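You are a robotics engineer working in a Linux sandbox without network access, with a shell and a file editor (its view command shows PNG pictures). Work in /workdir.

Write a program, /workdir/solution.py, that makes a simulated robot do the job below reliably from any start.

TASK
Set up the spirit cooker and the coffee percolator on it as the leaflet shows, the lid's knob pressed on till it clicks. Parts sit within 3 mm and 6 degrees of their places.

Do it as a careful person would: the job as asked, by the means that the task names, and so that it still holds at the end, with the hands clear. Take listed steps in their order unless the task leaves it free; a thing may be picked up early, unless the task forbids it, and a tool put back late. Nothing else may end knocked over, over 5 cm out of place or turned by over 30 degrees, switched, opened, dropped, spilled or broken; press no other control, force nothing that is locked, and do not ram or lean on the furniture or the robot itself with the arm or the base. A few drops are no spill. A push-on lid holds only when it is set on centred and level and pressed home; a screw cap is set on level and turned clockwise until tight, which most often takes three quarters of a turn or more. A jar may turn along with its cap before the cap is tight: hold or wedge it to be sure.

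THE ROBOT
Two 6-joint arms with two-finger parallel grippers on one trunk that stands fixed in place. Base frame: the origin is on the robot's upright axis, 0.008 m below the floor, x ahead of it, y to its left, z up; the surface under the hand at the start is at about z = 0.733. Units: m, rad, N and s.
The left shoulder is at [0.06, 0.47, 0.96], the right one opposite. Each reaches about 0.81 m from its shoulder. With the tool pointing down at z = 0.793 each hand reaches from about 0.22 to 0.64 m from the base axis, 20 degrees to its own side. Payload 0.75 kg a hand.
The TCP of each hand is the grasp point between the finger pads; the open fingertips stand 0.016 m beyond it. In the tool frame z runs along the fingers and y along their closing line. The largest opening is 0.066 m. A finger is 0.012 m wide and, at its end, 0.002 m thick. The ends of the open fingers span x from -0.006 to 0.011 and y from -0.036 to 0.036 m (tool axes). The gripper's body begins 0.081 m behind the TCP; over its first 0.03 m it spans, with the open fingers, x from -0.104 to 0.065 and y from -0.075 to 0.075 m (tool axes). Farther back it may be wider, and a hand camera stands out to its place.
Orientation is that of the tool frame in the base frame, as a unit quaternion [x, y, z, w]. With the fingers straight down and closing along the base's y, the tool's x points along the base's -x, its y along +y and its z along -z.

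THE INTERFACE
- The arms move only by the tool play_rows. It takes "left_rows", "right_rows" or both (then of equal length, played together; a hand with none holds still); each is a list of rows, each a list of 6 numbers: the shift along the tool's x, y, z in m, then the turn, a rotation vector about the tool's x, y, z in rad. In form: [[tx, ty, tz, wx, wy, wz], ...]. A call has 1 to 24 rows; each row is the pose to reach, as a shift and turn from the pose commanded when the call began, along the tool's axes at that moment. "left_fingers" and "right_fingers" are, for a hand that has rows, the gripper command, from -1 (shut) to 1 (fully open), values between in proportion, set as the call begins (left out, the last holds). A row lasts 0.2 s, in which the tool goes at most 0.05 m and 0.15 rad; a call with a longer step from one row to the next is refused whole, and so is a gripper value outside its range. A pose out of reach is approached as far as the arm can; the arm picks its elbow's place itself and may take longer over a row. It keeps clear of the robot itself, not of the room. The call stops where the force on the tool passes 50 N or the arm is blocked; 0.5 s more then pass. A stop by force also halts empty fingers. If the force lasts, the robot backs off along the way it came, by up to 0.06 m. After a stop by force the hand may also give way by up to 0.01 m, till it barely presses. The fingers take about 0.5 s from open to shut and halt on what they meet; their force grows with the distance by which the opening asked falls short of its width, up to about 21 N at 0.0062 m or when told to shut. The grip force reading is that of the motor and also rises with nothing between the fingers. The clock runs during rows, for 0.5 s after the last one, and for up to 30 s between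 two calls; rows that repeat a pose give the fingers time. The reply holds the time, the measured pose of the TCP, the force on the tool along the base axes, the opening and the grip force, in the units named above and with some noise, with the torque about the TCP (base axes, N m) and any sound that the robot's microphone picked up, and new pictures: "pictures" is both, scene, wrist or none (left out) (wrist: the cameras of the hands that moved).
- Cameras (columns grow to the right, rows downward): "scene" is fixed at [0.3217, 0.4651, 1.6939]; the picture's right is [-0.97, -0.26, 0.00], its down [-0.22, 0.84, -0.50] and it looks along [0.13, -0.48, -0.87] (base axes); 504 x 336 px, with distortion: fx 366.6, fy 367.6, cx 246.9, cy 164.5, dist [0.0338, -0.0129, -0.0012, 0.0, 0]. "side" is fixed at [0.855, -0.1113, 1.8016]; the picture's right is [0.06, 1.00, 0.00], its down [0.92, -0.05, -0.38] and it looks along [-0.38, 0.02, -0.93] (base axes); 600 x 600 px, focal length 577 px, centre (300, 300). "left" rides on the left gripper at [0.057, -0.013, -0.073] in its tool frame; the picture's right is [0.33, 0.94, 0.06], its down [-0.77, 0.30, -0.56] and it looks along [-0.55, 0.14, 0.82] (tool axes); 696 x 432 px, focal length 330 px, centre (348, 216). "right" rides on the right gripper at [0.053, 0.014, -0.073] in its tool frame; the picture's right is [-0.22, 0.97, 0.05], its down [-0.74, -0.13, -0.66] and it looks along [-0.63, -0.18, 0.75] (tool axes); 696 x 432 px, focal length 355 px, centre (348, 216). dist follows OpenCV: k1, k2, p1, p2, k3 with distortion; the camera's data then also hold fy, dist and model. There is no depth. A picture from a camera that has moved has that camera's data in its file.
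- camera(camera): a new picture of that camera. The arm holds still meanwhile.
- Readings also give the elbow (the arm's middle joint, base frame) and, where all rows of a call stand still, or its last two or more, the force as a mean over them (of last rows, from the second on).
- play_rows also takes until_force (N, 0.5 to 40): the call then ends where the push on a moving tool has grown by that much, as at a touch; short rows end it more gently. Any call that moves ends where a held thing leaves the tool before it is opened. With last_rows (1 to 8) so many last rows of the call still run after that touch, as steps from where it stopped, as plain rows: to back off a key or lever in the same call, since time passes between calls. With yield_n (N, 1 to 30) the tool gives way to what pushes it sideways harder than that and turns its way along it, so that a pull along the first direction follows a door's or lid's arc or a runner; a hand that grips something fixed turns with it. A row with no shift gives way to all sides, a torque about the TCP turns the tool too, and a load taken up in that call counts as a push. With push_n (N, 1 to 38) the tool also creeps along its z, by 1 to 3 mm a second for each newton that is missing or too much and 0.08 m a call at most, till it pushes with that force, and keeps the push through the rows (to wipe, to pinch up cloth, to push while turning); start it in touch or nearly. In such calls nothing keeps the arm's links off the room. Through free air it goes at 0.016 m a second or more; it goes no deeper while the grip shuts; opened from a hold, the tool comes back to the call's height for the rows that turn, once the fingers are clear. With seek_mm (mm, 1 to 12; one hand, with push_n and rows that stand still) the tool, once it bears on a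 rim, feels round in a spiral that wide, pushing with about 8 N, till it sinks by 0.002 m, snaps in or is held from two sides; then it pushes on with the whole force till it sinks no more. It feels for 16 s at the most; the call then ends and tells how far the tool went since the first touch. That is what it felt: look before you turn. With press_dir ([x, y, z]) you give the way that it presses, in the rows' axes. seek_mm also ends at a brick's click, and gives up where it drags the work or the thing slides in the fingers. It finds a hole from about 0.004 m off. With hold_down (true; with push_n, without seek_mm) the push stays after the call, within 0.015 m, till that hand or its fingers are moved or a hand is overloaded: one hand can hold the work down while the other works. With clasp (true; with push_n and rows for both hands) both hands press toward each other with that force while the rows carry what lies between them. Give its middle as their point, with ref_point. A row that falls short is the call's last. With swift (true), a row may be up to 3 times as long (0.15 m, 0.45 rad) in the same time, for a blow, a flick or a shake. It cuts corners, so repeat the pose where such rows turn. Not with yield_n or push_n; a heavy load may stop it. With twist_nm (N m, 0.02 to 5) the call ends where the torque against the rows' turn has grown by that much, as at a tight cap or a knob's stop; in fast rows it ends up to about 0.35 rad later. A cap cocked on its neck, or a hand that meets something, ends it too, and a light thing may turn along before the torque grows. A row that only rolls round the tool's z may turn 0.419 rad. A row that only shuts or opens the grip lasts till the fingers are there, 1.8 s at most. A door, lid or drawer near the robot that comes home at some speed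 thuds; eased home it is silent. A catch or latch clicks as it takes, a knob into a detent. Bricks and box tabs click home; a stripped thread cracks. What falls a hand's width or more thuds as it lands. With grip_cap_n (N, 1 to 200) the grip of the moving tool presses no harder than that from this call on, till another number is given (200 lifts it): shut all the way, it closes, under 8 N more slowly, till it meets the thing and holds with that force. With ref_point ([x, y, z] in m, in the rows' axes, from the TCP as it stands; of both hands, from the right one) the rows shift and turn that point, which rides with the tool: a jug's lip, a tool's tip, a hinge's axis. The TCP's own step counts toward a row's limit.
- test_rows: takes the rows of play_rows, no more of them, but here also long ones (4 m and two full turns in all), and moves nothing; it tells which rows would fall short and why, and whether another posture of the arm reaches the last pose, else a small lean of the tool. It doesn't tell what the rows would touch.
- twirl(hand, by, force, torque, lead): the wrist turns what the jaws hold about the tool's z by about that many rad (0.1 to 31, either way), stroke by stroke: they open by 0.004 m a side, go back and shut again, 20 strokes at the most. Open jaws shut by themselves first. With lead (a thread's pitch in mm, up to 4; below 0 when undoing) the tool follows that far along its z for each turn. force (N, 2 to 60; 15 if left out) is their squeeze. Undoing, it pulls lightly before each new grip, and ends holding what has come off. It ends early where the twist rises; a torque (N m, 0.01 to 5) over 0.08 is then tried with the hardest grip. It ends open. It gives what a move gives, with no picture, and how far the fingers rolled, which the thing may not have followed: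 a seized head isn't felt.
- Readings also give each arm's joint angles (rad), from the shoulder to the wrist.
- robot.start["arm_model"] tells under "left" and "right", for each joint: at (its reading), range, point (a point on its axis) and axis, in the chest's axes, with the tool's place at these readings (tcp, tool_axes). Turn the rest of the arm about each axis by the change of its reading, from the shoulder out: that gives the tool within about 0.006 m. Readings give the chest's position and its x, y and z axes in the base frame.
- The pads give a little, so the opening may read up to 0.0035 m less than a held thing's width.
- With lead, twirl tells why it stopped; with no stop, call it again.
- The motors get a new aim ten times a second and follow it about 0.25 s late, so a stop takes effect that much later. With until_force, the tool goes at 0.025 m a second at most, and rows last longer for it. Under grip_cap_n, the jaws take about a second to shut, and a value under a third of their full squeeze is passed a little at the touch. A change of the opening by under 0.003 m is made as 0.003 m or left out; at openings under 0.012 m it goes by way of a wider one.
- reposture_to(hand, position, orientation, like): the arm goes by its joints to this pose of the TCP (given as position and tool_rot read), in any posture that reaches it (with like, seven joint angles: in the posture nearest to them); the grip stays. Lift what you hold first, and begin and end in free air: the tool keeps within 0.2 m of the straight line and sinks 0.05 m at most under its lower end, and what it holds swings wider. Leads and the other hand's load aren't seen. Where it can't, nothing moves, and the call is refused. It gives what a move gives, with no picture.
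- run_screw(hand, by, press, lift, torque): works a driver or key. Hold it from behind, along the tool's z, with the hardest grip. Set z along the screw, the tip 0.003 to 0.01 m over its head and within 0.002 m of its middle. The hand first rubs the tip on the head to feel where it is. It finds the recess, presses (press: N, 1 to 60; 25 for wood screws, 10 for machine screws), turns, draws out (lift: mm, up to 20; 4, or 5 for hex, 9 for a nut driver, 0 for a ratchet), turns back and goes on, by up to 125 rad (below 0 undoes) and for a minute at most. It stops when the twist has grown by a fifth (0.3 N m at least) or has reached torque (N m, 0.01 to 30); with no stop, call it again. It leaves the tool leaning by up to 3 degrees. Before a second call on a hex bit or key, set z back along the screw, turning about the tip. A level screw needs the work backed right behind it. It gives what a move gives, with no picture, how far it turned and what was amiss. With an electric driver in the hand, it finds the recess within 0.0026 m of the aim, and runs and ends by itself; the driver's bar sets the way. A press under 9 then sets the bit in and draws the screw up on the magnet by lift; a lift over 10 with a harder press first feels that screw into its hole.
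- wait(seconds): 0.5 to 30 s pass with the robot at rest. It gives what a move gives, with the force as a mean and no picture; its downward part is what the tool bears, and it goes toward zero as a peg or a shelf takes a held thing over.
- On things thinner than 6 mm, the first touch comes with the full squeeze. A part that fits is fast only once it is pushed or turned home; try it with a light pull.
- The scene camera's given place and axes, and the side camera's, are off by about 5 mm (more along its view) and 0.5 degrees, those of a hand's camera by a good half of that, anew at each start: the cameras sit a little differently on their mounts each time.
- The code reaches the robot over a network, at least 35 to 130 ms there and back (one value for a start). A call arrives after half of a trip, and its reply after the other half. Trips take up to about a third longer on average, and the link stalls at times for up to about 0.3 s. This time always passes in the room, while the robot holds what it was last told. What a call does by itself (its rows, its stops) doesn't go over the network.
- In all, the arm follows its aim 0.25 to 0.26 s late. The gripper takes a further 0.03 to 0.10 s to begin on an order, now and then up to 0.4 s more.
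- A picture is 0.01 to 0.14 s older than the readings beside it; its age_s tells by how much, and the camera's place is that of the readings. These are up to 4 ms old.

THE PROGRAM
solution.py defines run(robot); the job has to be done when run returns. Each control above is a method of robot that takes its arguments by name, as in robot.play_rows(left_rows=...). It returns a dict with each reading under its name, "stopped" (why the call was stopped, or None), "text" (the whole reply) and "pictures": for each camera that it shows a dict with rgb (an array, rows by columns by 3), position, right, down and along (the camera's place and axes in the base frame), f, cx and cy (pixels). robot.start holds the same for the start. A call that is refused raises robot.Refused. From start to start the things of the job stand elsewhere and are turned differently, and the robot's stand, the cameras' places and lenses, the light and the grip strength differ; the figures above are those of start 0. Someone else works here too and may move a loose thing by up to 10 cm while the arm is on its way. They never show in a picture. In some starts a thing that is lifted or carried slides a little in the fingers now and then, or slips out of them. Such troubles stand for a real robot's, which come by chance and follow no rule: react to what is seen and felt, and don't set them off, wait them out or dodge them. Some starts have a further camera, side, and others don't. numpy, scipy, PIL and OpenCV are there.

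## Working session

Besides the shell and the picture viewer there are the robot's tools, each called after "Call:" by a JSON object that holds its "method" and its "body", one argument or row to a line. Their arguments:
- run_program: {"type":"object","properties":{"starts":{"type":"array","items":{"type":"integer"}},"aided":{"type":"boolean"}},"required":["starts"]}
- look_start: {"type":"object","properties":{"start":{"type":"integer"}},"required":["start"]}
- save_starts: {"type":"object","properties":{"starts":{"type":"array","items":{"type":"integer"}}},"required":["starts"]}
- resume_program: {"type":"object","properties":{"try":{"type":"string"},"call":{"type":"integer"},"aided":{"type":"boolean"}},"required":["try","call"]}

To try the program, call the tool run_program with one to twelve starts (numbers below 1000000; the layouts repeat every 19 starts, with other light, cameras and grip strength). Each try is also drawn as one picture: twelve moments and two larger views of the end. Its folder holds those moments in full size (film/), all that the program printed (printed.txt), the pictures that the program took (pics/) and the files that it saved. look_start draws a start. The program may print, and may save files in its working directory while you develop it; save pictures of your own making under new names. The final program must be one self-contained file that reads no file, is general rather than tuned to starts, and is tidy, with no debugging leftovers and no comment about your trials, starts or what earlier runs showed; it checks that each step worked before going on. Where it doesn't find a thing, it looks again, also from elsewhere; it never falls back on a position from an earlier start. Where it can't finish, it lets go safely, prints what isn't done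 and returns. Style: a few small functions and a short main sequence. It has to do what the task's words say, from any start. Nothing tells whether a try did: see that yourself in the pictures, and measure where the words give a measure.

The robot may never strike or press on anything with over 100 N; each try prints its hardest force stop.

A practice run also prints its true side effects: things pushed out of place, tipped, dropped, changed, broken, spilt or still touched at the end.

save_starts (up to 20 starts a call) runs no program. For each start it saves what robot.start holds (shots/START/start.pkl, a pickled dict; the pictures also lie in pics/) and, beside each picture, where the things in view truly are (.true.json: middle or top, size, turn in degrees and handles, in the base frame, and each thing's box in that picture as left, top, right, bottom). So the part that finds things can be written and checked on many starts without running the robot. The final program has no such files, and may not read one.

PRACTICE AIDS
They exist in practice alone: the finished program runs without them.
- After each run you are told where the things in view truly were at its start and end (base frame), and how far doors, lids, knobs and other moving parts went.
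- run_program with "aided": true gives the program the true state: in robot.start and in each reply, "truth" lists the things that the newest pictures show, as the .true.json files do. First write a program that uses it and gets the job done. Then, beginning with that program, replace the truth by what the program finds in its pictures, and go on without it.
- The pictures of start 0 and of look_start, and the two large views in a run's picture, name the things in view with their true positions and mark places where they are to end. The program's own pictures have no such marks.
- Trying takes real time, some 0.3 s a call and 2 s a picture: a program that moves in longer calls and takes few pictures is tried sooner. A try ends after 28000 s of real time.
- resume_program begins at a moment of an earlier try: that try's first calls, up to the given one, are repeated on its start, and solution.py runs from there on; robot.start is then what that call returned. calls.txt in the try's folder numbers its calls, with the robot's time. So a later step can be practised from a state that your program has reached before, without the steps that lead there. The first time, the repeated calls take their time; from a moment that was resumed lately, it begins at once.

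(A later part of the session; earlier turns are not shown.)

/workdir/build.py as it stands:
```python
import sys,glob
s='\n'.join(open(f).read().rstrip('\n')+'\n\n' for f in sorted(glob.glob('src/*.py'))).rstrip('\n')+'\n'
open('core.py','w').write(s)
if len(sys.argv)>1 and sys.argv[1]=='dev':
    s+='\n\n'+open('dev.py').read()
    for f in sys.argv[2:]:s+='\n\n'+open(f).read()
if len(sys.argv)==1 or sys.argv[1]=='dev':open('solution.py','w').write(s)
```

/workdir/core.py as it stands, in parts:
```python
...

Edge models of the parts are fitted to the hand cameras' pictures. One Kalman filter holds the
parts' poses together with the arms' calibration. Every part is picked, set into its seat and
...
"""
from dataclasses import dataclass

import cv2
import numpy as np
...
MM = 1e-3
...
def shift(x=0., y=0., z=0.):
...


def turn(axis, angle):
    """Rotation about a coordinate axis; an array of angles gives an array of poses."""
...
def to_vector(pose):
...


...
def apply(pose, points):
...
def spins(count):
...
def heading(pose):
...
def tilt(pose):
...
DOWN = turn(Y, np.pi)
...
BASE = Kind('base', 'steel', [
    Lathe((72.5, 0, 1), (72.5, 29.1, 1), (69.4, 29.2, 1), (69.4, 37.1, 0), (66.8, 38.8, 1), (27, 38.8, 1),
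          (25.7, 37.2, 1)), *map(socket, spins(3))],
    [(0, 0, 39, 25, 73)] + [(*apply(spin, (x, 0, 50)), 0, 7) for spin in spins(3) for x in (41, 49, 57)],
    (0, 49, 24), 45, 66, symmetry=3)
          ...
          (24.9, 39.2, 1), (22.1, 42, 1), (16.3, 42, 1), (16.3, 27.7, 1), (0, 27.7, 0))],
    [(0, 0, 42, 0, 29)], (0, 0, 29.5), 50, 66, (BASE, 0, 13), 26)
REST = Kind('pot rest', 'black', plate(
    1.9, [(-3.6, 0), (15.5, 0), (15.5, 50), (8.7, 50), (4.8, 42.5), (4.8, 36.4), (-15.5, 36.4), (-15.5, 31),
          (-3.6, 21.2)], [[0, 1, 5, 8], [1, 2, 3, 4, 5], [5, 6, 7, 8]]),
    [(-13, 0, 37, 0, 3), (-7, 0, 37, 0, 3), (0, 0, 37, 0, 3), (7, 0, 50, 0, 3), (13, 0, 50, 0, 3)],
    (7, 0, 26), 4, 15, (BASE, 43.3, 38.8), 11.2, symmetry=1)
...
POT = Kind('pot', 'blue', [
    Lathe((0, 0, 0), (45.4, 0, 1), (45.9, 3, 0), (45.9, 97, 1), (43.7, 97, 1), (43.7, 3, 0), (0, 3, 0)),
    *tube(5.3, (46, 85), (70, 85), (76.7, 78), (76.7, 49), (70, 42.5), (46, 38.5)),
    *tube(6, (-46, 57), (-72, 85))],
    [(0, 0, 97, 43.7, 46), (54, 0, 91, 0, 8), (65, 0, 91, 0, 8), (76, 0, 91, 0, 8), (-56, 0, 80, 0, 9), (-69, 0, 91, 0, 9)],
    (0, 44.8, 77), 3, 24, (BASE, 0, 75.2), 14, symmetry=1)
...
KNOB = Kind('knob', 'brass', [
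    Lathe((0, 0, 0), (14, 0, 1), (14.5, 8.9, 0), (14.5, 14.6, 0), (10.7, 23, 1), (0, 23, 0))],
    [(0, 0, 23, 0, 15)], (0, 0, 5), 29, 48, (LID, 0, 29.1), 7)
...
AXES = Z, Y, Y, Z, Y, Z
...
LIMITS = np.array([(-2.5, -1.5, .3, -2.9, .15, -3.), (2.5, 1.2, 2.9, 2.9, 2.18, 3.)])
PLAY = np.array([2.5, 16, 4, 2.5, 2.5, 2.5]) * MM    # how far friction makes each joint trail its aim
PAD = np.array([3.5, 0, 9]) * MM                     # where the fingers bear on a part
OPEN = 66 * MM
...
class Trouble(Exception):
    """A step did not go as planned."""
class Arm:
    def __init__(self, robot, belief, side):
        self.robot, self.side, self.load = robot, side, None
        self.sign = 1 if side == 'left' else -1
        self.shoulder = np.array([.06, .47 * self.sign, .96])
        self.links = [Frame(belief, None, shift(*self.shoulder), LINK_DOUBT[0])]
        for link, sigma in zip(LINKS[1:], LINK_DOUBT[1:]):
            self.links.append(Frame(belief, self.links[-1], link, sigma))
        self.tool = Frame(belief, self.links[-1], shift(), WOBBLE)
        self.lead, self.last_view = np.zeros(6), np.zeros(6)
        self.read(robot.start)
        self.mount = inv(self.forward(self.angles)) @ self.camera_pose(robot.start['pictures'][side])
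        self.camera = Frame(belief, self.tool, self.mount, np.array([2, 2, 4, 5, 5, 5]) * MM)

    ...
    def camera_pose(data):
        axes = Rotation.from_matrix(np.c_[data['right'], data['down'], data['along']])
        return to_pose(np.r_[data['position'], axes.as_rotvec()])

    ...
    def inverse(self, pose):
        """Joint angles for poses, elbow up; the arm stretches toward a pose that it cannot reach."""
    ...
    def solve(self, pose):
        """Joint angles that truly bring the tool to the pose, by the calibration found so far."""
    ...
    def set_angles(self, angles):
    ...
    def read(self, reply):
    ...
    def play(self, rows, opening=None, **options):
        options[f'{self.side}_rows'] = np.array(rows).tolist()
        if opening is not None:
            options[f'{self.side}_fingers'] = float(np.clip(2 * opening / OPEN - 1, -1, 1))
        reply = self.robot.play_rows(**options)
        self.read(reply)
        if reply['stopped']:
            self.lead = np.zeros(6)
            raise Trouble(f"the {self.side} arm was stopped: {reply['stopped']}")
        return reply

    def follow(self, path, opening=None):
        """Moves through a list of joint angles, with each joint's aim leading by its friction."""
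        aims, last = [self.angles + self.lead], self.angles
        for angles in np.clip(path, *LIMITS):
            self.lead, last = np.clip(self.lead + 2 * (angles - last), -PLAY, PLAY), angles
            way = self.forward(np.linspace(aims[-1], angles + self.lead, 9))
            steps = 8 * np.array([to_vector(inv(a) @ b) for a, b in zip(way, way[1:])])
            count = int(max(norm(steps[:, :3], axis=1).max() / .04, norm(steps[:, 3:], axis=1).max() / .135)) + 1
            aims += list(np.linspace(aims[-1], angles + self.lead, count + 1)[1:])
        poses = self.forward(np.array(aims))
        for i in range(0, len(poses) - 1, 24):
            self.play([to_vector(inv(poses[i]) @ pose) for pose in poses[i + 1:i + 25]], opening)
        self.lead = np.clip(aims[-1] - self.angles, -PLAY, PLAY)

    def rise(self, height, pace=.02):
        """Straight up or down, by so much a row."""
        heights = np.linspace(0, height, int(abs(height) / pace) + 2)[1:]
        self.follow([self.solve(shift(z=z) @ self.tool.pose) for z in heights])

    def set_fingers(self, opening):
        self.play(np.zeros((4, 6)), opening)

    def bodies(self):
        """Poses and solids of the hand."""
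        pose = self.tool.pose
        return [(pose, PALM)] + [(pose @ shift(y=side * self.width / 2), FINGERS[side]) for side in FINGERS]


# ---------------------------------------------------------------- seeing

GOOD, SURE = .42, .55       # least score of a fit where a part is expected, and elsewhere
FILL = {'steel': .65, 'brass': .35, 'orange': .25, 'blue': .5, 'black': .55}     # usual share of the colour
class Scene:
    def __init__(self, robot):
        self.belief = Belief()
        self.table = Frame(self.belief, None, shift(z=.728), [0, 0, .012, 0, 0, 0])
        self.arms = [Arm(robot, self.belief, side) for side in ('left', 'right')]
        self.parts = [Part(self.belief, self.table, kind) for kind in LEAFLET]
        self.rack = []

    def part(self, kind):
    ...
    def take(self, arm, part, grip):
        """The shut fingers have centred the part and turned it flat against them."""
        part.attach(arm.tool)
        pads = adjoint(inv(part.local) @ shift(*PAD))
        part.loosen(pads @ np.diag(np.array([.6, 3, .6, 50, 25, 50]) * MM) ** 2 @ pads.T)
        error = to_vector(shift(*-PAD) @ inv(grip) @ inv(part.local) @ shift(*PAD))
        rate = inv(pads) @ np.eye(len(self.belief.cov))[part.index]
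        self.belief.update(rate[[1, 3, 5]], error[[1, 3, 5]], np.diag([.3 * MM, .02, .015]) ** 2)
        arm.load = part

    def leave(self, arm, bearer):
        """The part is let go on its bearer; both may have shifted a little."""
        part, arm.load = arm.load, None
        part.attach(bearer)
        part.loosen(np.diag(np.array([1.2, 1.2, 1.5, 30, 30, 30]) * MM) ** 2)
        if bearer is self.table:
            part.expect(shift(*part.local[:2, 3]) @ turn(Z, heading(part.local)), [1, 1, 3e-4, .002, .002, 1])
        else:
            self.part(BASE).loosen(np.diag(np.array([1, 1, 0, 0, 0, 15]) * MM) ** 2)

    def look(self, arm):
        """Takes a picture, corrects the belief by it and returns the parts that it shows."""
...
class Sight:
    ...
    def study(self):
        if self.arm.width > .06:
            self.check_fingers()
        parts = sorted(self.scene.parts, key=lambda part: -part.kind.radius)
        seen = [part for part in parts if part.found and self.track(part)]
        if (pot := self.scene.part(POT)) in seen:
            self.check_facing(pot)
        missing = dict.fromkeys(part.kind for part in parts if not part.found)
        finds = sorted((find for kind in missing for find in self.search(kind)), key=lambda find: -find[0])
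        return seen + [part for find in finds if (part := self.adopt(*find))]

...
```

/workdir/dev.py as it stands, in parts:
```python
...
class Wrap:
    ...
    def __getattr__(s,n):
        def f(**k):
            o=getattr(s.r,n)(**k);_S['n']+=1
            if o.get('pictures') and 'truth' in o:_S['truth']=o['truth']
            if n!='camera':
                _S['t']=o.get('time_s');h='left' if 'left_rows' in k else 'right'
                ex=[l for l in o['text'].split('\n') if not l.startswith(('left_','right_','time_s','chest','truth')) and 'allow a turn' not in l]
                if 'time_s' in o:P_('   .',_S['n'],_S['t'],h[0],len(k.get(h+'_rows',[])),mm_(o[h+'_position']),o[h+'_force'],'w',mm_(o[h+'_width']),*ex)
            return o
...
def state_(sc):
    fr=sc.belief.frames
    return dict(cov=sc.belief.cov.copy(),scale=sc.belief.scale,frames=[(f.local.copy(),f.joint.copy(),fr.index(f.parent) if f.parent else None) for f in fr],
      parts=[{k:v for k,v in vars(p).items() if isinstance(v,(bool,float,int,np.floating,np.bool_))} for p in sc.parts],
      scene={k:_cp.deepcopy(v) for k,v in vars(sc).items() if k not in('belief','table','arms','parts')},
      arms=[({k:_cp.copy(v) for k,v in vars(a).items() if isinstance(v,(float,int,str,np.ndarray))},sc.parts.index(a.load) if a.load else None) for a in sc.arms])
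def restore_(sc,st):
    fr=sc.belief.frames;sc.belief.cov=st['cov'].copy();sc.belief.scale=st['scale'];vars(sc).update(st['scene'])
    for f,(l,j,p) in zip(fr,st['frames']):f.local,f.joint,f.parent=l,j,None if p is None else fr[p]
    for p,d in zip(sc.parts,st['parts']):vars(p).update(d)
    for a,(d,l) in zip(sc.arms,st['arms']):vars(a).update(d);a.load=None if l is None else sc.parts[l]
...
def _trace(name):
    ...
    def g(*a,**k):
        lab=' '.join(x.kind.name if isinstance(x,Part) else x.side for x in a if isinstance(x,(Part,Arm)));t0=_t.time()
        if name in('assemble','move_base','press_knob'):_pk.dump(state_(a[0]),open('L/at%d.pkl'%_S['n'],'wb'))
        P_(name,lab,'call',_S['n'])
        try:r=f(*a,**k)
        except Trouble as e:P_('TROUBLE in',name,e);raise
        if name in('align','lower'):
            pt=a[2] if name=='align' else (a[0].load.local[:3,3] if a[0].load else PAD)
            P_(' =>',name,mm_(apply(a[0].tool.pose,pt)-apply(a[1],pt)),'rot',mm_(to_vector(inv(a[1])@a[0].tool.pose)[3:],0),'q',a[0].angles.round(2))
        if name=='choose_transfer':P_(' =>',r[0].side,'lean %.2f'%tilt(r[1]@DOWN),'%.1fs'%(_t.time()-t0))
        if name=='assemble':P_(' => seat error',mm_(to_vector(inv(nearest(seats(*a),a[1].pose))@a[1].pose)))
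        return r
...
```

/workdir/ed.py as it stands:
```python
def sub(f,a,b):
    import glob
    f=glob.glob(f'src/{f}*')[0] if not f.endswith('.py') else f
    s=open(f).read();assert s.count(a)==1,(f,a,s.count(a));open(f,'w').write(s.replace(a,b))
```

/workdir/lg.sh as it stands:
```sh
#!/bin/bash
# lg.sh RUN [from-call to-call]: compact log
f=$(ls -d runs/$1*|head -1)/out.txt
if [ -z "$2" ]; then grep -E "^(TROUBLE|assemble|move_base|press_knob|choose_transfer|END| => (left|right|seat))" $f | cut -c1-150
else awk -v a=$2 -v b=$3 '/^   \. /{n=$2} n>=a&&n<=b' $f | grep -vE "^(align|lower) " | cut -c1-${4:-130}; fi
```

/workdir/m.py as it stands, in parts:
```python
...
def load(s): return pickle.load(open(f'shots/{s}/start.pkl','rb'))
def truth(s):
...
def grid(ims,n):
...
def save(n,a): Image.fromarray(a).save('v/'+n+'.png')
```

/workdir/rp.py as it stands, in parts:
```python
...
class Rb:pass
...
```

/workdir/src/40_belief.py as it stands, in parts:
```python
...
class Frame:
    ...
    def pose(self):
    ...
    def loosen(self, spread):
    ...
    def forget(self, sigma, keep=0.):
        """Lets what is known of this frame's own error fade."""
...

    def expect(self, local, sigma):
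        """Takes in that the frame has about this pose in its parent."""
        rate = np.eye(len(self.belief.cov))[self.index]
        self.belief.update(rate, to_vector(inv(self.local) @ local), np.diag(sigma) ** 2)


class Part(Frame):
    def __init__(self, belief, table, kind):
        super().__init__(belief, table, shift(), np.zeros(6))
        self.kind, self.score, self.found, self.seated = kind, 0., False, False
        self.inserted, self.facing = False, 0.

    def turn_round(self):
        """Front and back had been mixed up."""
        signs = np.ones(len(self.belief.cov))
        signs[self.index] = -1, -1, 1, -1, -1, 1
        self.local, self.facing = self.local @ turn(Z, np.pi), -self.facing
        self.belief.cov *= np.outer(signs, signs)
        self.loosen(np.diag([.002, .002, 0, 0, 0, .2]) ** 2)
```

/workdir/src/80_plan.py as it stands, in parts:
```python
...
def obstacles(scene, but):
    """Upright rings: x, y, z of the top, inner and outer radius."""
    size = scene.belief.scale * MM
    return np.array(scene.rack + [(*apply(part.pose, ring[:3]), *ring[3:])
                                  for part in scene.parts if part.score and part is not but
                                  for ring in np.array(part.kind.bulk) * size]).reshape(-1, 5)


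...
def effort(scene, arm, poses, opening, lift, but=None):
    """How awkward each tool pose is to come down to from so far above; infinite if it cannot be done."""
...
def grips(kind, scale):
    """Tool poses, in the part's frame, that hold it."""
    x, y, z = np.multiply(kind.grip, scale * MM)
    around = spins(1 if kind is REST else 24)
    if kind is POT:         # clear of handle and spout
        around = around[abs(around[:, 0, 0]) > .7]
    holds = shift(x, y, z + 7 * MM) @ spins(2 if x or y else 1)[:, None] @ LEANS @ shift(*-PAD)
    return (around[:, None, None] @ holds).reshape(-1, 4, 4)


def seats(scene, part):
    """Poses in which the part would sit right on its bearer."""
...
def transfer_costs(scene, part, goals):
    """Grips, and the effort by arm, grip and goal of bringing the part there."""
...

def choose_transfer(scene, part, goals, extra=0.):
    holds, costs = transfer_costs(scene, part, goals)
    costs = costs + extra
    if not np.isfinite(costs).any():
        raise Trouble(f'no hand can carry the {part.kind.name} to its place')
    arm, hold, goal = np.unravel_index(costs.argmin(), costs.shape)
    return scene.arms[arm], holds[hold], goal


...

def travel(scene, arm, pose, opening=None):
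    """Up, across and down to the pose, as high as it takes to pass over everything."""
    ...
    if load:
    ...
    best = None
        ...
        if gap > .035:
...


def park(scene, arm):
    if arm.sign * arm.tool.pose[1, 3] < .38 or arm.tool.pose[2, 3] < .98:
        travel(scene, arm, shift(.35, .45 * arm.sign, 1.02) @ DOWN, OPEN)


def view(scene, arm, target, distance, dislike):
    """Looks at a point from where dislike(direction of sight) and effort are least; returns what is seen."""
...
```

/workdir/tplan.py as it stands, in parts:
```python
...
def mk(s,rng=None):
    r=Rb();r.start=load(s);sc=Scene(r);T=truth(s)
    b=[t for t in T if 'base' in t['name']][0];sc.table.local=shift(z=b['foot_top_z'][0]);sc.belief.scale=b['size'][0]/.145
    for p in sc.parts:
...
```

```bash
cd /workdir && cat > t.py <<'E'
from rp import *
D=pickle.load(open('runs/011_start1/data.pkl','rb'))
A=np.array([d[1] for d in D]).reshape(-1,12,6)*1e3;Q=np.array([d[2] for d in D]).reshape(-1,12,6)*1e3
dQ=np.diff(Q,axis=1);dA=A[:,1:];R=dQ-dA
for j in range(6):
    y=dQ[:,3:,j].ravel();Xm=np.c_[dA[:,3:,j].ravel(),R[:,2:-1,j].ravel(),R[:,1:-2,j].ravel(),R[:,:-3,j].ravel(),np.ones(len(y))]
    k=np.linalg.lstsq(Xm,y,rcond=None)[0];print(j,k.round(2),'res',(y-Xm@k).std().round(2),'R std',R[:,3:,j].std().round(2),'var growth',[np.cumsum(R[:,2:,j],1)[:,n].std().round(1) for n in (0,1,2,4,8)])
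print(np.corrcoef(R[:,2:].reshape(-1,6).T).round(2))
for i in (8,9,24,25):print(dA[i,:,1].round(0),dQ[i,:,1].round(0))
E
python t.py
```

```text
0 [ 0.05 -0.39  0.01 -0.2  -0.01] res 0.77 R std 1.17 var growth [np.float64(1.0), np.float64(1.5), np.float64(2.3), np.float64(2.9), np.float64(2.9)]
1 [ 0.16 -0.2  -0.08 -0.11  2.75] res 2.58 R std 7.52 var growth [np.float64(8.2), np.float64(10.2), np.float64(9.7), np.float64(8.8), np.float64(11.9)]
2 [ 0.9  -0.22 -0.29 -0.28 -0.22] res 4.29 R std 4.66 var growth [np.float64(4.7), np.float64(6.6), np.float64(6.3), np.float64(6.9), np.float64(7.5)]
3 [ 0.67 -0.61 -0.41 -0.29  0.11] res 3.24 R std 3.69 var growth [np.float64(3.6), np.float64(4.6), np.float64(5.3), np.float64(3.9), np.float64(4.1)]
4 [ 0.87 -0.5  -0.43 -0.29 -0.41] res 4.68 R std 5.37 var growth [np.float64(5.7), np.float64(6.2), np.float64(6.0), np.float64(6.0), np.float64(6.3)]
5 [ 0.76 -0.3  -0.32 -0.3   0.12] res 3.39 R std 3.75 var growth [np.float64(3.5), np.float64(4.9), np.float64(6.1), np.float64(5.1), np.float64(4.5)]
[[ 1.    0.15 -0.05 -0.11  0.02  0.23]
 [ 0.15  1.   -0.35 -0.04  0.29  0.04]
 [-0.05 -0.35  1.   -0.07 -0.79  0.02]
 [-0.11 -0.04 -0.07  1.    0.07 -0.63]
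 [ 0.02  0.29 -0.79  0.07  1.   -0.01]
 [ 0.23  0.04  0.02 -0.63 -0.01  1.  ]]
[ 6.  7.  5.  3.  3.  4.  2.  4. -8.  7.  9.] [-1.  6.  5.  3.  5.  0.  5.  5. -1.  1.  5.]
[6. 8. 7. 2. 5. 1. 4. 2. 3. 2. 4.] [-0.  2. 11.  3.  2.  3.  1.  1.  3.  5.  0.]
[ 7.  7.  6.  4.  3.  4.  4.  2.  4. -8. 12.] [ 1.  5.  7.  0.  6.  4.  1.  5.  7. -0.  1.]
[ 8.  8. 11.  5.  4.  4.  4.  1.  4.  2. 10.] [ 2.  1.  8.  7.  3. -1.  9.  2.  5.  2.  6.]
```

```bash
cd /workdir && cat > t.py <<'E'
from rp import *
ims=[]
for s in range(40):
    S=load(s);T=[t for t in truth(s) if 'rest' in t['name']]
    if 'side' not in S['pictures'] or len(T)<3:continue
    d=S['pictures']['side'];c=np.mean([t['centre'] for t in T],0);z=T[0]['foot_top_z'][0]
    gy,gx=np.mgrid[-.12:.12:.001,-.16:.08:.001]
    P=np.dstack([c[0]+gx,c[1]-gy,0*gx+z])-d['position'];w=P@d['along']
    u=P@d['right']/w*d['f']+d['cx'];v=P@d['down']/w*d['f']+d['cy']
    im=cv2.remap(d['rgb'],u.astype('f'),v.astype('f'),cv2.INTER_CUBIC);cv2.putText(im,str(s),(5,20),0,.6,(255,255,0),2);ims.append(im)
save('a',grid(ims[:15],5))
E
python t.py
```

```text
(no output)
```

View /workdir/v/a.png

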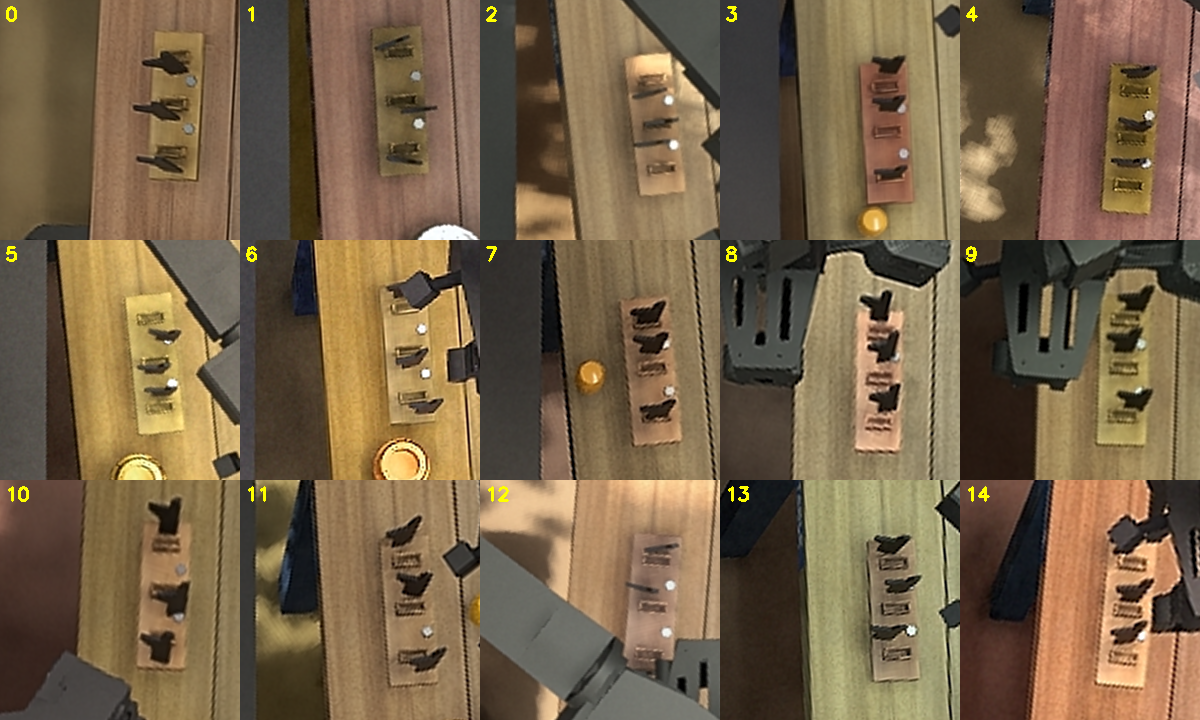

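```bash
cd /workdir
cat > t.py <<'E'
from ed import sub
sub('60','''PLAY = np.array([2.5, 16, 4, 2.5, 2.5, 2.5]) * MM    # how''','''PLAY = np.array([1, 12, 0, 0, 0, 0]) * MM            # how''')
sub('60','''        self.lead, self.last_view = np.zeros(6), np.zeros(6)''','''        self.lead, self.strain, self.last_view = np.zeros((3, 6))''')
sub('60','''        self.read(reply)
        if reply['stopped']:
            self.lead = np.zeros(6)
            raise Trouble(f"the {self.side} arm was stopped: {reply['stopped']}")
        return reply
''','''        self.read(reply)
        self.clicked = 'click' in reply['text']
        if reply['stopped'] or 'out of reach' in reply['text']:
            self.lead = np.zeros(6)
            raise Trouble(f"the {self.side} arm was stopped: {reply['stopped'] or 'out of reach'}")
''')
sub('60','''            self.lead, last = np.clip(self.lead + 2 * (angles - last), -PLAY, PLAY), angles''','''            self.lead, last = np.clip(self.lead + 6 * (angles - last), -PLAY, PLAY), angles''')
sub('60','''        self.lead = np.clip(aims[-1] - self.angles, -PLAY, PLAY)
''','''        self.lead = np.clip(aims[-1] - self.angles, -PLAY, PLAY)
        self.strain = self.strain + aims[-1] - self.angles - self.lead

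    def steer(self, goal, point):
        """A small step toward a pose. Sideways errors of the point count most; the wrist takes them up."""
        where = apply(self.tool.pose, point)
        axes = np.array([link.pose[:3, axis] for link, axis in zip(self.links, AXES)])
        rate = np.c_[np.cross(axes, [where - link.pose[:3, 3] for link in self.links]), axes].T
        error = np.r_[apply(goal, point) - where, to_vector(goal @ inv(self.tool.pose))[3:]] * [.6, .6, 1, .6, .6, .6]
        if norm(error[:3]) > .05 or norm(error[3:]) > .3:
            raise Trouble(f'the {self.side} hand is far off its way')
        scale = np.array([.3, .3, 1, 10, 10, 10, 8, 30, 30, 100, 100, 100]) * MM
        self.follow([self.angles + np.linalg.pinv(np.r_[rate, np.eye(6)] / scale[:, None])[:, :6] @ (error / scale[:6])])

    def relax(self):
        """Takes back what the aims have run ahead of joints that were held up."""
        self.lead, self.strain = self.lead + self.strain, np.zeros(6)
        self.follow([self.angles])
''')
sub('60','''    def set_fingers(self, opening):
        self.play(np.zeros((4, 6)), opening)
''','''    def set_fingers(self, opening):
        self.play(np.zeros((4, 6)), opening)

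    def holds(self, kind):
        return .4 * kind.width < self.width / MM < kind.width * 1.05 + 4
''')
sub('30','''[(0, 0, 42, 0, 29)], (0, 0, 29.5)''','''[(0, 0, 42, 0, 29)], (0, 0, 31)''')
sub('80','''z + 7 * MM''','''z + 8 * MM''')
sub('70','''        if (pot := self.scene.part(POT)) in seen:''','''        if (pot := self.scene.part(POT)) in seen and pot.parent is self.scene.table:''')
sub('70','''        self.rack = []
''','''        self.rack, self.border, self.station = [], None, None

    def note_table(self):
        """The table reaches at least as far as the parts lie; the rests stand on a rack."""
        self.parts[2:5] = rests = sorted(self.parts[2:5], key=lambda part: -abs(part.pose[1, 3]))
        x, y = np.array([apply(part.pose, [.005, 0, 0])[:2] for part in rests]).T
        ends = max(y.max() - .115, y.mean() - .07), min(y.min() + .115, y.mean() + .07)
        self.rack = [(x.mean(), along, .036) for along in np.linspace(*ends, 6)]
        self.border = ConvexHull([apply(part.pose @ spin, [part.kind.radius, 0, 0])[:2]
                                  for part in self.parts for spin in spins(12)]).equations
''')
sub('70','''        part.loosen(pads @ np.diag(np.array([.6, 3, .6, 50, 25, 50]) * MM) ** 2 @ pads.T)''','''        part.loosen(pads @ np.diag(np.array([.6, 3, .6, 50, 25, 50]) * MM) ** 2 @ pads.T)''')
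sub('70','''        arm.load = part
''','''        part.loosen(pads @ np.diag(np.array([.5, .1, .5, 1 + 800 * abs(grip[:2, 3] @ grip[:2, 1]), 25, 5]) * MM) ** 2 @ pads.T)
        arm.load, part.seated = part, False
''')
sub('70','''        part.loosen(np.diag(np.array([1.2, 1.2, 1.5, 30, 30, 30]) * MM) ** 2)
        if bearer is self.table:
            part.expect(shift(*part.local[:2, 3]) @ turn(Z, heading(part.local)), [1, 1, 3e-4, .002, .002, 1])
        else:
''','''        part.loosen(np.diag(np.array([1.2, 1.2, 1.5, 30, 30, 30]) * MM) ** 2)
        if bearer is self.table:
            part.local = shift(*part.local[:2, 3]) @ turn(Z, heading(part.local))
            part.forget([.005, .005, .0003, .002, .002, .05])
        else:
''')
s=open('src/40_belief.py').read();a=s.index('\n    def expect');b=s.index('\n\nclass Part');open('src/40_belief.py','w').write(s[:a]+s[b:])
s=open('src/80_plan.py').read()
s=s.replace('''    return np.array(scene.rack + [(*apply(part.pose, ring[:3]), *ring[3:])
                                  for part in scene.parts if part.score and part is not but
                                  for ring in np.array(part.kind.bulk) * size]).reshape(-1, 5)''','''    return [(*apply(part.pose, ring[:3]), *ring[3:]) for part in scene.parts if part.score and part is not but
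            for ring in np.array(part.kind.bulk) * size]''')
a=s.index('def choose_transfer');b=s.index('def travel')
s=s[:a]+'''def choose_transfer(scene, part, goals, extra):
    holds, costs = transfer_costs(scene, part, goals)
    if not np.isfinite(costs).any():
        raise Trouble(f'no hand can carry the {part.kind.name} to its place')
    arm, hold, _ = np.unravel_index((costs + extra).argmin(), costs.shape)
    return scene.arms[arm], holds[hold]


def footprint(part):
    """Discs that cover the part from above: x, y, radius."""
    return [(*apply(part.pose, ring[:3])[:2], ring[4]) for ring in np.array(part.kind.bulk) * part.belief.scale * MM]


def gaps_to(spots, discs):
    discs = np.array(discs)
    return (norm(spots[..., None, :] - discs[:, :2], axis=-1) - discs[:, 2]).min(-1)


def crowding(gap):
    return 14 * np.exp(-gap / .015)


def table_spots(scene, radius):
    """Points where a thing of this radius stands safely on the table, clear of the rack."""
    spots = np.mgrid[.2:.7:.01, -.7:.5:.01].reshape(2, -1).T
    inside = (spots @ scene.border[:, :2].T + scene.border[:, 2]).max(1) < -.6 * radius
    return spots[inside & (gaps_to(spots, scene.rack) > radius + .004)]


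def best_spots(spots, cost, count):
    """Numbers of the cheapest spots that lie some way apart."""
    for _ in range(count):
        yield (best := cost.argmin())
        cost = np.where(norm(spots - spots[best], axis=1) < .035, np.inf, cost)


def side_spots(scene, part):
    """Free poses on the table near a part, and their costs."""
    radius = .075 if part.kind is POT else part.kind.radius
    spots = table_spots(scene, radius)
    discs = [disc for other in scene.parts if other is not part for disc in footprint(other)]
    cost = crowding(gaps_to(spots, discs + [(*scene.station, BASE.radius + .02)]) - radius - .01)
    cost += 8 * norm(spots - part.pose[:2, 3], axis=1)
    best, turns = list(best_spots(spots, cost, 4)), spins(24)
    return scene.table.pose @ np.concatenate([shift(*spot) @ turns for spot in spots[best]]), cost[best].repeat(len(turns))


def destinations(scene, part):
    """Poses in which a part may end, and their costs. The base is turned so that the rests go in easily."""
    if part.kind is not BASE:
        return seats(scene, part), 0.
    poses = scene.table.pose @ shift(*scene.station) @ spins(24)
    sockets = poses @ shift(REST.seat[1] * MM, 0, REST.seat[2] * MM)
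    cost = sum(transfer_costs(scene, rest, sockets)[1].min((0, 1)).clip(0, 30) for rest in scene.parts if rest.kind is REST)
    return poses, np.tile(cost.reshape(3, 8).mean(0), 3)


def in_the_way(scene):
    return [part for part in scene.parts if part.kind not in (BASE, REST) and part.parent is scene.table
            and gaps_to(scene.station, footprint(part)) < BASE.radius + .016]


def rehearse(scene, station):
    """Effort of the whole job with the base at this station."""
    scene.station, saved = station, [(part, part.local) for part in scene.parts]
    steps = [(part, side_spots) for part in in_the_way(scene)]
    total = sum(3 + 100 * part.kind.radius for part, _ in steps)
    for part, places in steps + [(part, destinations) for part in scene.parts]:
        goals, extra = places(scene, part)
        cost = transfer_costs(scene, part, goals)[1].min((0, 1)).clip(0, 100)
        best = (cost + extra).argmin()
        total += cost[best] + .1 * cost[best] ** 2
        part.local, part.seated = inv(scene.table.pose) @ goals[best], True
    for part, local in saved:
        part.local, part.seated = local, False
    return total


def choose_station(scene):
    """Where both hands can best work on the base."""
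    spots = table_spots(scene, BASE.radius)
    cost = sum(crowding(gaps_to(spots, footprint(part)) - BASE.radius).clip(0, 3 + 100 * part.kind.radius)
               for part in scene.parts if part.kind not in (BASE, REST))
    for arm in scene.arms:
        fetches_rests = arm.sign * scene.part(REST).pose[1, 3] > 0
        cost += (2000 if fetches_rests else 500) * (norm(spots - arm.shoulder[:2], axis=1) - .55).clip(0) ** 2
    return min(spots[list(best_spots(spots, cost, 8))], key=lambda spot: rehearse(scene, spot))


'''+s[b:]
s=s.replace("travel(scene, arm, shift(.35, .45 * arm.sign, 1.02) @ DOWN, OPEN)","travel(scene, arm, shift(.35, .45 * arm.sign, 1.02) @ DOWN, None if arm.load else OPEN)")
open('src/80_plan.py','w').write(s)
E
python t.py
cat > src/90_skills.py <<'E'
# ---------------------------------------------------------------- skills

SURVEY = [(.42, .12), (.42, -.16), (.42, -.45), (.36, .3), (.58, .22), (.6, -.5), (.6, -.2), (.3, -.3),
          (.3, .05), (.55, .02), (.45, -.62), (.5, .45), (.3, -.08), (.7, -.35)]
PROBES = np.array([(0, 0), (0, 0), (1, 0), (-1, 0), (0, 1), (0, -1)]) * 1.2 * MM


def survey(scene):
    """Looks over the table until every part is found, first where a lost one was last."""
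    lost = [tuple(part.pose[:2, 3]) for part in scene.parts if part.score and not part.found]
    for x, y in lost + SURVEY:
        if all(part.found for part in scene.parts):
            return
        arm = min(scene.arms, key=lambda arm: (bool(arm.load), -arm.sign * y))
        park(scene, scene.other(arm))
        view(scene, arm, apply(scene.table.pose, [x, y, 0]), .38, lambda sight: 12 * sight[:, 2])


def align(arm, goal, point, tolerance):
    """Corrects the tool until a point of it is right over where it is at the goal."""
    for _ in range(8):
        error = apply(goal, point) - apply(arm.tool.pose, point)
        if norm(error[:2]) < tolerance and abs(error[2]) < 3 * MM and norm(to_vector(inv(goal) @ arm.tool.pose)[3:]) < .025:
            return
        arm.steer(shift(z=np.clip(-error[2], -2 * MM, 2 * MM)) @ goal, point)


def lower(arm, goal, point):
    """Straight down to the goal in short steps; returns how far above it the tool is held up."""
    def gap():
        return (apply(arm.tool.pose, point) - apply(goal, point))[2]

    asked, lowest, force, arm.strain = 0, gap(), arm.force[2], np.zeros(6)
    while gap() > MM:
        if asked > 10 * MM or arm.force[2] - force > 14:
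            arm.relax()
            break
        step = min(gap(), np.clip(gap() / 4, 3.5 * MM, 6 * MM))
        arm.steer(shift(z=gap() - step) @ goal, point)
        asked += step
        if gap() < lowest - 1.2 * MM:
            asked, lowest, arm.strain = 0, gap(), np.zeros(6)
    return gap()


def sight(scene, arm, part):
    """Looks at a part; it has to be there, and about where it was."""
    before = part.pose
    if part not in scene.look(arm) or norm(to_vector(inv(before) @ part.pose) * [1, 1, 1, 0, 0, .1]) > .025:
        raise Trouble(f'the {part.kind.name} is not where it was')


def pick(scene, arm, part, grip):
    kind = part.kind
    over = shift(z=kind.height - kind.grip[2] * MM + .01)
    park(scene, scene.other(arm))
    if kind is REST:
        view(scene, arm, apply(part.pose, [0, 0, .025]), .17, lambda ray: -5 * abs(ray @ part.pose[:3, 1]).clip(0, .6))
    travel(scene, arm, shift(z=.045) @ over @ part.pose @ grip, OPEN)
    sight(scene, arm, part)
    arm.follow([arm.solve(shift(z=z) @ over @ part.pose @ grip) for z in (.04, .025, .01)], kind.opening * MM)
    sight(scene, arm, part)
    align(arm, over @ part.pose @ grip, PAD, 1.5 * MM)
    if lower(arm, part.pose @ grip, PAD) > 4 * MM:
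        raise Trouble(f'the fingers do not get down to the {kind.name}')
    align(arm, part.pose @ grip, PAD, 1.2 * MM)
    arm.set_fingers(0)
    if not arm.holds(kind):
        raise Trouble(f'the {kind.name} is not between the fingers')
    depth = 0 if part.parent is scene.table else kind.depth * MM
    scene.take(arm, part, grip)
    arm.rise(.03 + depth, .008)


def let_go(scene, arm, bearer):
    part = arm.load
    scene.leave(arm, bearer)
    arm.set_fingers(part.kind.opening * MM)
    arm.rise(.045, .007)


def nearest(poses, pose):
    return poses[norm(poses - pose, axis=(1, 2)).argmin()]


def place(scene, arm, part, bearer, goals, extra):
    """Lowers the held part onto the handiest of the goals on its bearer; the other hand's camera watches."""
    kind, other, loose = part.kind, scene.other(arm), bearer is scene.table
    depth = 0 if loose else kind.depth * MM * scene.belief.scale
    cost = effort(scene, arm, goals @ inv(part.local), kind.opening * MM, depth + .015, part) + extra
    if not np.isfinite(cost.min()):
        raise Trouble(f'the {kind.name} cannot be set down as it is held')
    seat = inv(bearer.pose) @ goals[cost.argmin()]

    def aim(height, x=0, y=0):
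        return shift(x, y, height) @ bearer.pose @ seat @ inv(part.local), part.local[:3, 3]

    park(scene, other)
    travel(scene, arm, aim(depth + .035)[0])
    for attempt, probe in enumerate(PROBES):
        scene.look(arm)
        if not loose:
            align(arm, *aim(depth + .012), 2 * MM)
            if attempt:
                scene.look(other)
            else:
                view(scene, other, part.pose[:3, 3], .24,
                     lambda ray: 6 * (ray[:, 2] + .6) ** 2 - 3 * abs(ray @ part.pose[:3, 1]) * (kind is REST))
            scene.look(arm)
        align(arm, *aim(depth + .005, *probe), 2 * MM if loose else .8 * MM)
        if lower(arm, *aim(-1.5 * MM, *probe)) < 5 * MM:
            return
        arm.rise((aim(depth + .02)[0] - arm.tool.pose)[2, 3], .008)
    raise Trouble(f'the {kind.name} does not go into its seat')


def carry(scene, part, bearer, places):
    """Brings a part to the best of places(scene, part) on its bearer."""
    arm = next((arm for arm in scene.arms if arm.load is part), None)
    if not arm:
        arm, grip = choose_transfer(scene, part, *places(scene, part))
        pick(scene, arm, part, grip)
    place(scene, arm, part, bearer, *places(scene, part))
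    let_go(scene, arm, bearer)
    scene.look(arm)
    if bearer is not scene.table:
        scene.look(scene.other(arm))


def move_base(scene, base):
    """Carries the base to where both hands can work on it."""
    if scene.station is None:
        scene.station = choose_station(scene)
    for part in in_the_way(scene):
        carry(scene, part, scene.table, side_spots)
    carry(scene, base, scene.table, destinations)


def assemble(scene, part):
    """Brings a part to its seat and checks that it sits there."""
    carry(scene, part, scene.part(part.kind.seat[0]), destinations)
    error = to_vector(inv(nearest(seats(scene, part), part.pose)) @ part.pose)
    if part.kind is not KNOB and (norm(error[:3]) > 3.5 * MM or norm(error[3:5]) > .08):
        raise Trouble(f'the {part.kind.name} does not sit right')


def free_hands(scene):
    for arm in scene.arms:
        if arm.load and not arm.holds(arm.load.kind):
            arm.load.found = False
            scene.leave(arm, scene.table)
        if not arm.load:
            arm.set_fingers(arm.width + .012)
        if arm.tool.pose[2, 3] < .96:
            arm.rise(.04)


def run(robot):
    scene = Scene(robot)
    survey(scene)
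    scene.note_table()
    for part in scene.parts:
        for _ in range(3):
            try:
                survey(scene)
                (move_base if part.kind is BASE else assemble)(scene, part)
                part.seated = True
                break
            except Trouble as trouble:
                print(trouble)
                free_hands(scene)
        else:
            break
    for arm in scene.arms:
        park(scene, arm)
E
cat > tplan.py <<'E'
from rp import *
def mk(s,rng=None):
    r=Rb();r.start=load(s);sc=Scene(r);T=truth(s)
    b=[t for t in T if 'base' in t['name']][0];sc.table.local=shift(z=b['foot_top_z'][0]);sc.belief.scale=b['size'][0]/.145
    for p in sc.parts:
        t=[t for t in T if t['name'].split()[-1]==p.kind.name.split()[-1]][0];T.remove(t)
        p.local=shift(*t['centre'][:2],.008*(p.kind is REST))@turn(Z,np.radians(t['yaw']+90*(p.kind is BASE)))@shift(-.0059*(p.kind is POT));p.found=True;p.score=.8
    for a in sc.arms:a.set_angles(a.inverse(shift(.35,.45*a.sign,1.02)@DOWN))
    sc.note_table();return sc
if __name__=='__main__':
  for s in eval(sys.argv[1]):
    sc=mk(s);t0=time.time();out=[];sc.station=choose_station(sc)
    for p,pl in [(p,side_spots) for p in in_the_way(sc)]+[(p,destinations) for p in sc.parts]:
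        g,e=pl(sc,p);H,c=transfer_costs(sc,p,g);a,h,k=np.unravel_index((c+e).argmin(),c.shape)
        out.append(('[%s %s%.1f/%.1f]' if pl is side_spots else '%s %s%.1f/%.1f')%(p.kind.name.split()[-1][:3],'lr'[a],tilt(H[h]@DOWN),c[a,h,k]))
        p.local=inv(sc.table.pose)@g[k];p.seated=True
    print(s,sc.station.round(2),*out,'%.0fs'%(time.time()-t0),flush=True)
E
python - <<'E'
import sys;sys.path.insert(0,'.')
from ed import sub
sub('dev.py',"pt=a[2] if name=='align' else (a[0].load.local[:3,3] if a[0].load else PAD)","pt=a[2]")
sub('dev.py',",'q',a[0].angles.round(2))",")")
sub('dev.py',"parts=[{k:v for k,v in vars(p).items() if isinstance(v,(bool,float,int,np.floating,np.bool_))} for p in sc.parts],","parts=[{k:v for k,v in vars(p).items() if isinstance(v,(bool,float,int,np.floating,np.bool_))} for p in sc.parts],order=[fr.index(p) for p in sc.parts],")
sub('dev.py',"    for p,d in zip(sc.parts,st['parts'])","    if 'order' in st:sc.parts=[fr[i] for i in st['order']]\n    for p,d in zip(sc.parts,st['parts'])")
sub('dev.py',"'time_s','chest','truth'))","'time_s','chest','truth','stops so'))")
E
OMP_NUM_THREADS=1 python tplan.py "range(0,10)" > /tmp/a & sleep 1; OMP_NUM_THREADS=1 python tplan.py "range(10,19)" > /tmp/b; wait; cat /tmp/a /tmp/b | sed 's/0\././g'
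```

```text
0 [.43 .01] [bur r.3/.6] [kno r.0/1.1] bas r.5/1.2 bur r.2/2.5 res l.0/1.1 res l.1/1.1 res l.4/1.4 shi l.0/.2 pot r.2/.3 ste r.5/2.6 bas r.3/2.1 lid r.3/1.3 kno r.4/2.4 3s
1 [.44 .  ] bas r.0/.2 bur r.2/2.4 res l.1/.8 res l.2/1.3 res l.4/1.7 shi r.0/.2 pot l.2/.3 ste r.4/2.1 bas r.3/2.2 lid r.3/1.2 kno r.3/2.4 5s
2 [.36 .  ] [bas r.0/.1] bas r.3/.8 bur l.0/2.0 res l.1/2.6 res l.0/4.1 res l.2/1.0 shi l.0/.2 pot r.3/.4 ste r.2/1.4 bas r.1/1.5 lid r.3/1.1 kno l.2/1.9 5s
3 [.41 .07] bas r.3/.5 bur r.4/3.2 res l.1/1.6 res l.0/.8 res l.0/1.0 shi r.0/.4 pot l.2/.3 ste r.5/3.3 bas l.3/2.6 lid r.5/2.0 kno l.1/1.8 5s
4 [ .35 -.01] [kno r.0/1.1] bas r.0/.1 bur r.0/1.9 res l.0/.9 res l.0/1.7 res l.2/1.0 shi r.1/.2 pot l.0/.1 ste r.1/1.1 bas r.1/1.3 lid r.1/.6 kno r.1/1.7 5s
5 [.4  .03] bas r.2/.4 bur l.0/2.0 res l.1/2.2 res l.0/3.5 res l.2/.9 shi l.0/.2 pot r.2/.2 ste r.4/2.3 bas r.3/2.4 lid r.3/1.2 kno r.3/2.3 5s
6 [ .35 -.02] [kno r.0/1.1] bas l.2/.4 bur l.0/2.1 res l.0/.8 res l.0/1.1 res l.3/1.2 shi l.0/.2 pot r.1/.1 ste r.1/1.2 bas r.0/1.6 lid r.0/.6 kno r.0/1.5 5s
7 [ .31 -.06] bas l.3/.5 bur l.1/2.1 res l.1/3.0 res l.1/.9 res l.3/1.5 shi l.0/.2 pot r.0/.0 ste r.1/.9 bas r.0/1.2 lid r.0/.6 kno l.4/2.4 5s
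8 [ .39 -.02] [bur r.0/.1] bas r.2/.4 bur r.0/2.0 res l.0/1.6 res l.0/1.2 res l.4/1.5 shi r.0/.2 pot r.0/.0 ste l.3/2.1 bas r.1/1.6 lid r.1/.8 kno r.2/1.7 4s
9 [ .41 -.07] [bur r.1/.1] bas r.0/.1 bur r.0/1.9 res l.4/2.5 res l.6/2.8 res l.6/inf shi l.0/.3 pot r.0/.0 ste r.1/.8 bas r.0/1.2 lid r.0/.5 kno r.1/1.9 4s
10 [.38 .03] [bas l.1/.2] bas r.5/1.3 bur r.1/2.3 res l.0/.7 res l.0/1.1 res l.2/.8 shi r.0/.2 pot l.0/.1 ste r.3/1.8 bas l.1/1.3 lid r.3/1.2 kno r.3/2.1 4s
11 [ .39 -.06] bas r.0/.1 bur l.3/2.6 res l.3/1.5 res l.3/1.6 res l.5/2.2 shi l.0/.2 pot r.0/.0 ste r.1/.9 bas r.0/1.2 lid r.1/.6 kno l.4/2.8 5s
12 [.38 .06] [bur l.1/.1] bas l.4/1.1 bur l.0/1.9 res l.0/1.2 res l.1/.7 res l.0/.8 shi l.1/.4 pot r.3/.4 ste r.4/2.5 bas r.4/2.4 lid r.4/1.5 kno r.5/2.8 5s
13 [ .41 -.05] [ste r.0/.0] bas r.5/1.6 bur l.3/2.9 res l.3/2.3 res l.4/2.1 res l.5/3.1 shi r.1/.2 pot l.3/.5 ste r.1/1.3 bas r.1/1.5 lid r.1/.7 kno l.4/2.5 5s
14 [ .37 -.04] [pot l.0/.0] bas r.4/.8 bur l.2/2.4 res l.0/1.1 res l.1/1.4 res l.4/1.6 shi r.1/.2 pot l.1/.1 ste l.4/1.8 bas r.0/1.2 lid r.1/.8 kno l.4/2.4 6s
15 [.35 .  ] [bas r.0/.2] [kno r.1/1.3] bas r.4/.8 bur r.0/1.9 res l.2/2.6 res l.0/.7 res l.2/.9 shi l.0/.2 pot r.0/.0 ste r.2/1.2 bas r.1/1.3 lid r.1/.7 kno r.1/1.7 6s
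16 [.39 .01] [bur l.1/.2] bas r.3/.6 bur l.0/2.1 res l.0/.7 res l.0/1.1 res l.3/1.1 shi r.0/.2 pot l.0/.0 ste r.3/1.8 bas r.2/1.7 lid r.2/1.0 kno r.3/2.0 5s
17 [ .34 -.05] bas r.0/.1 bur l.1/2.3 res l.0/3.5 res l.1/1.2 res l.4/1.5 shi r.0/.2 pot r.4/.7 ste r.1/1.2 bas r.0/1.6 lid r.1/.7 kno r.3/2.0 5s
18 [ .36 -.01] [bur r.0/.1] bas r.2/.5 bur r.0/1.9 res l.1/4.3 res l.0/.7 res l.3/1.1 shi l.0/.2 pot r.0/.0 ste r.2/1.5 bas r.1/1.7 lid r.1/.7 kno r.1/1.7 5s
```

```bash
cd /workdir && cat > t.py <<'E'
from ed import sub
s=open('src/80_plan.py').read()
a=s.index('def destinations');b=s.index('def in_the_way')
s=s[:a]+'''def filling_cost(scene, rests, sockets):
    """Least effort of putting the rests into each row of sockets."""
    costs = [transfer_costs(scene, rest, sockets.reshape(-1, 4, 4))[1].min((0, 1)).clip(0, 50).reshape(sockets.shape[:2])
             for rest in rests]
    return np.min([sum(cost[:, i] for cost, i in zip(costs, order)) for order in permutations(range(len(rests)))], 0)


def destinations(scene, part):
    """Poses in which a part may end, and what each costs the rests that are still to come."""
    rests = [rest for rest in scene.parts if rest.kind is REST and not rest.seated and rest is not part]
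    if part.kind is BASE:
        poses = scene.table.pose @ shift(*scene.station) @ spins(24)
        sockets = poses[:, None] @ spins(3) @ shift(REST.seat[1] * MM, 0, REST.seat[2] * MM)
        return poses, filling_cost(scene, rests, sockets)
    poses = seats(scene, part)
    if part.kind is REST:
        return poses, filling_cost(scene, rests, np.array([np.delete(poses, i, 0) for i in range(len(poses))]))
    return poses, 0.


'''+s[b:]
open('src/80_plan.py','w').write(s)
sub('10','from dataclasses import dataclass\n','from dataclasses import dataclass\nfrom itertools import permutations\n')
E
python t.py; python tplan.py "[9,2]"| sed 's/0\././g'; python build.py dev
```

```text
9 [ .41 -.07] [bur r.1/.1] bas r.0/.1 bur r.0/1.9 res l.6/4.1 res l.4/2.1 res l.6/2.6 shi l.0/.3 pot r.0/.0 ste r.1/.8 bas r.0/1.2 lid r.0/.5 kno r.1/1.9 5s
2 [.36 .  ] [bas r.0/.1] bas r.3/.8 bur l.0/2.0 res l.2/2.8 res l.0/4.1 res l.0/.8 shi l.0/.2 pot r.3/.5 ste r.2/1.4 bas r.1/1.7 lid r.3/1.1 kno l.2/1.9 5s
```

Call:
{"method": "run_program", "body": {
  "starts": [1],
  "aided": true
}}

```text
start 1: the program ran to its end; ended at 618 s after 538 calls; force stops 0; side effects: none; picture: runs/012_start1/film.png
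truly, at the start (base frame, m): spirit cooker base middle [0.543, -0.134, 0.754], turned -56.0 degrees; brass spirit burner middle [0.316, -0.51, 0.75], turned -86.0 degrees; pot rest middle [0.285, 0.13, 0.762], turned 20.0 degrees; pot rest middle [0.31, 0.065, 0.762], turned 7.0 degrees; pot rest middle [0.296, 0.016, 0.762], turned -10.0 degrees; orange wind shield middle [0.525, -0.479, 0.762], turned -171.0 degrees; blue percolator pot middle [0.544, 0.165, 0.778], turned 58.0 degrees; percolator stem middle [0.35, -0.339, 0.773], turned 4.0 degrees; percolator basket middle [0.341, -0.086, 0.748], turned -49.0 degrees; percolator lid middle [0.445, -0.644, 0.747], turned -139.0 degrees; amber lid knob middle [0.477, -0.329, 0.74], turned -64.0 degrees
truly, at the end (base frame, m): spirit cooker base middle [0.409, -0.035, 0.754], turned 0.0 degrees; brass spirit burner middle [0.409, -0.036, 0.764], turned -113.0 degrees; pot rest middle [0.41, 0.009, 0.793], turned 90.0 degrees; pot rest middle [0.449, -0.057, 0.793], turned -30.0 degrees; pot rest middle [0.371, -0.058, 0.793], turned -150.0 degrees; orange wind shield middle [0.41, -0.035, 0.792], turned -110.0 degrees; blue percolator pot middle [0.415, -0.035, 0.855], turned -12.0 degrees; percolator stem middle [0.409, -0.034, 0.854], turned 61.0 degrees; percolator basket middle [0.408, -0.034, 0.878], turned 30.0 degrees; percolator lid middle [0.41, -0.034, 0.914], turned -62.0 degrees; amber lid knob middle [0.41, -0.034, 0.939], turned -45.0 degrees
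```

```bash
cd /workdir && ./lg.sh 012
```

```text
move_base base call 9
choose_transfer basket call 9
 => right lean 0.00 0.1s
choose_transfer base call 36
 => right lean 0.00 0.1s
assemble burner call 65
choose_transfer burner call 65
 => right lean 0.10 0.0s
 => seat error [0.3, -0.5, 1.3, 0.6, -7.7, -2.2]
assemble pot rest call 119
choose_transfer pot rest call 119
 => left lean 0.10 0.0s
 => seat error [-0.4, -0.4, 0.0, -2.9, 4.4, -6.9]
assemble pot rest call 171
choose_transfer pot rest call 171
 => right lean 0.20 0.0s
 => seat error [0.5, 0.1, 0.1, 0.8, -5.6, 2.1]
assemble pot rest call 208
choose_transfer pot rest call 208
 => right lean 0.00 0.0s
 => seat error [-0.2, 0.2, -0.0, 2.3, 0.4, 0.9]
assemble wind shield call 254
choose_transfer wind shield call 254
 => right lean 0.00 0.1s
 => seat error [0.9, -0.3, -0.6, 2.5, -2.1, 8.0]
assemble pot call 292
choose_transfer pot call 292
 => left lean 0.30 0.0s
 => seat error [1.9, -2.0, 0.1, -6.3, 4.3, 12.6]
assemble stem call 350
choose_transfer stem call 350
 => right lean 0.20 0.0s
 => seat error [-0.2, 0.3, 1.0, -0.1, 2.9, -1.4]
assemble basket call 407
choose_transfer basket call 407
 => right lean 0.20 0.0s
 => seat error [-0.2, 0.3, -0.3, -3.9, -5.1, -5.4]
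assemble lid call 453
choose_transfer lid call 453
 => right lean 0.10 0.0s
 => seat error [0.5, -1.1, 0.6, -2.9, 0.8, -8.0]
assemble knob call 493
choose_transfer knob call 493
 => right lean 0.20 0.0s
 => seat error [-0.3, -0.2, -0.6, 2.8, 4.9, 6.9]
END real 627s cpu 57s
```

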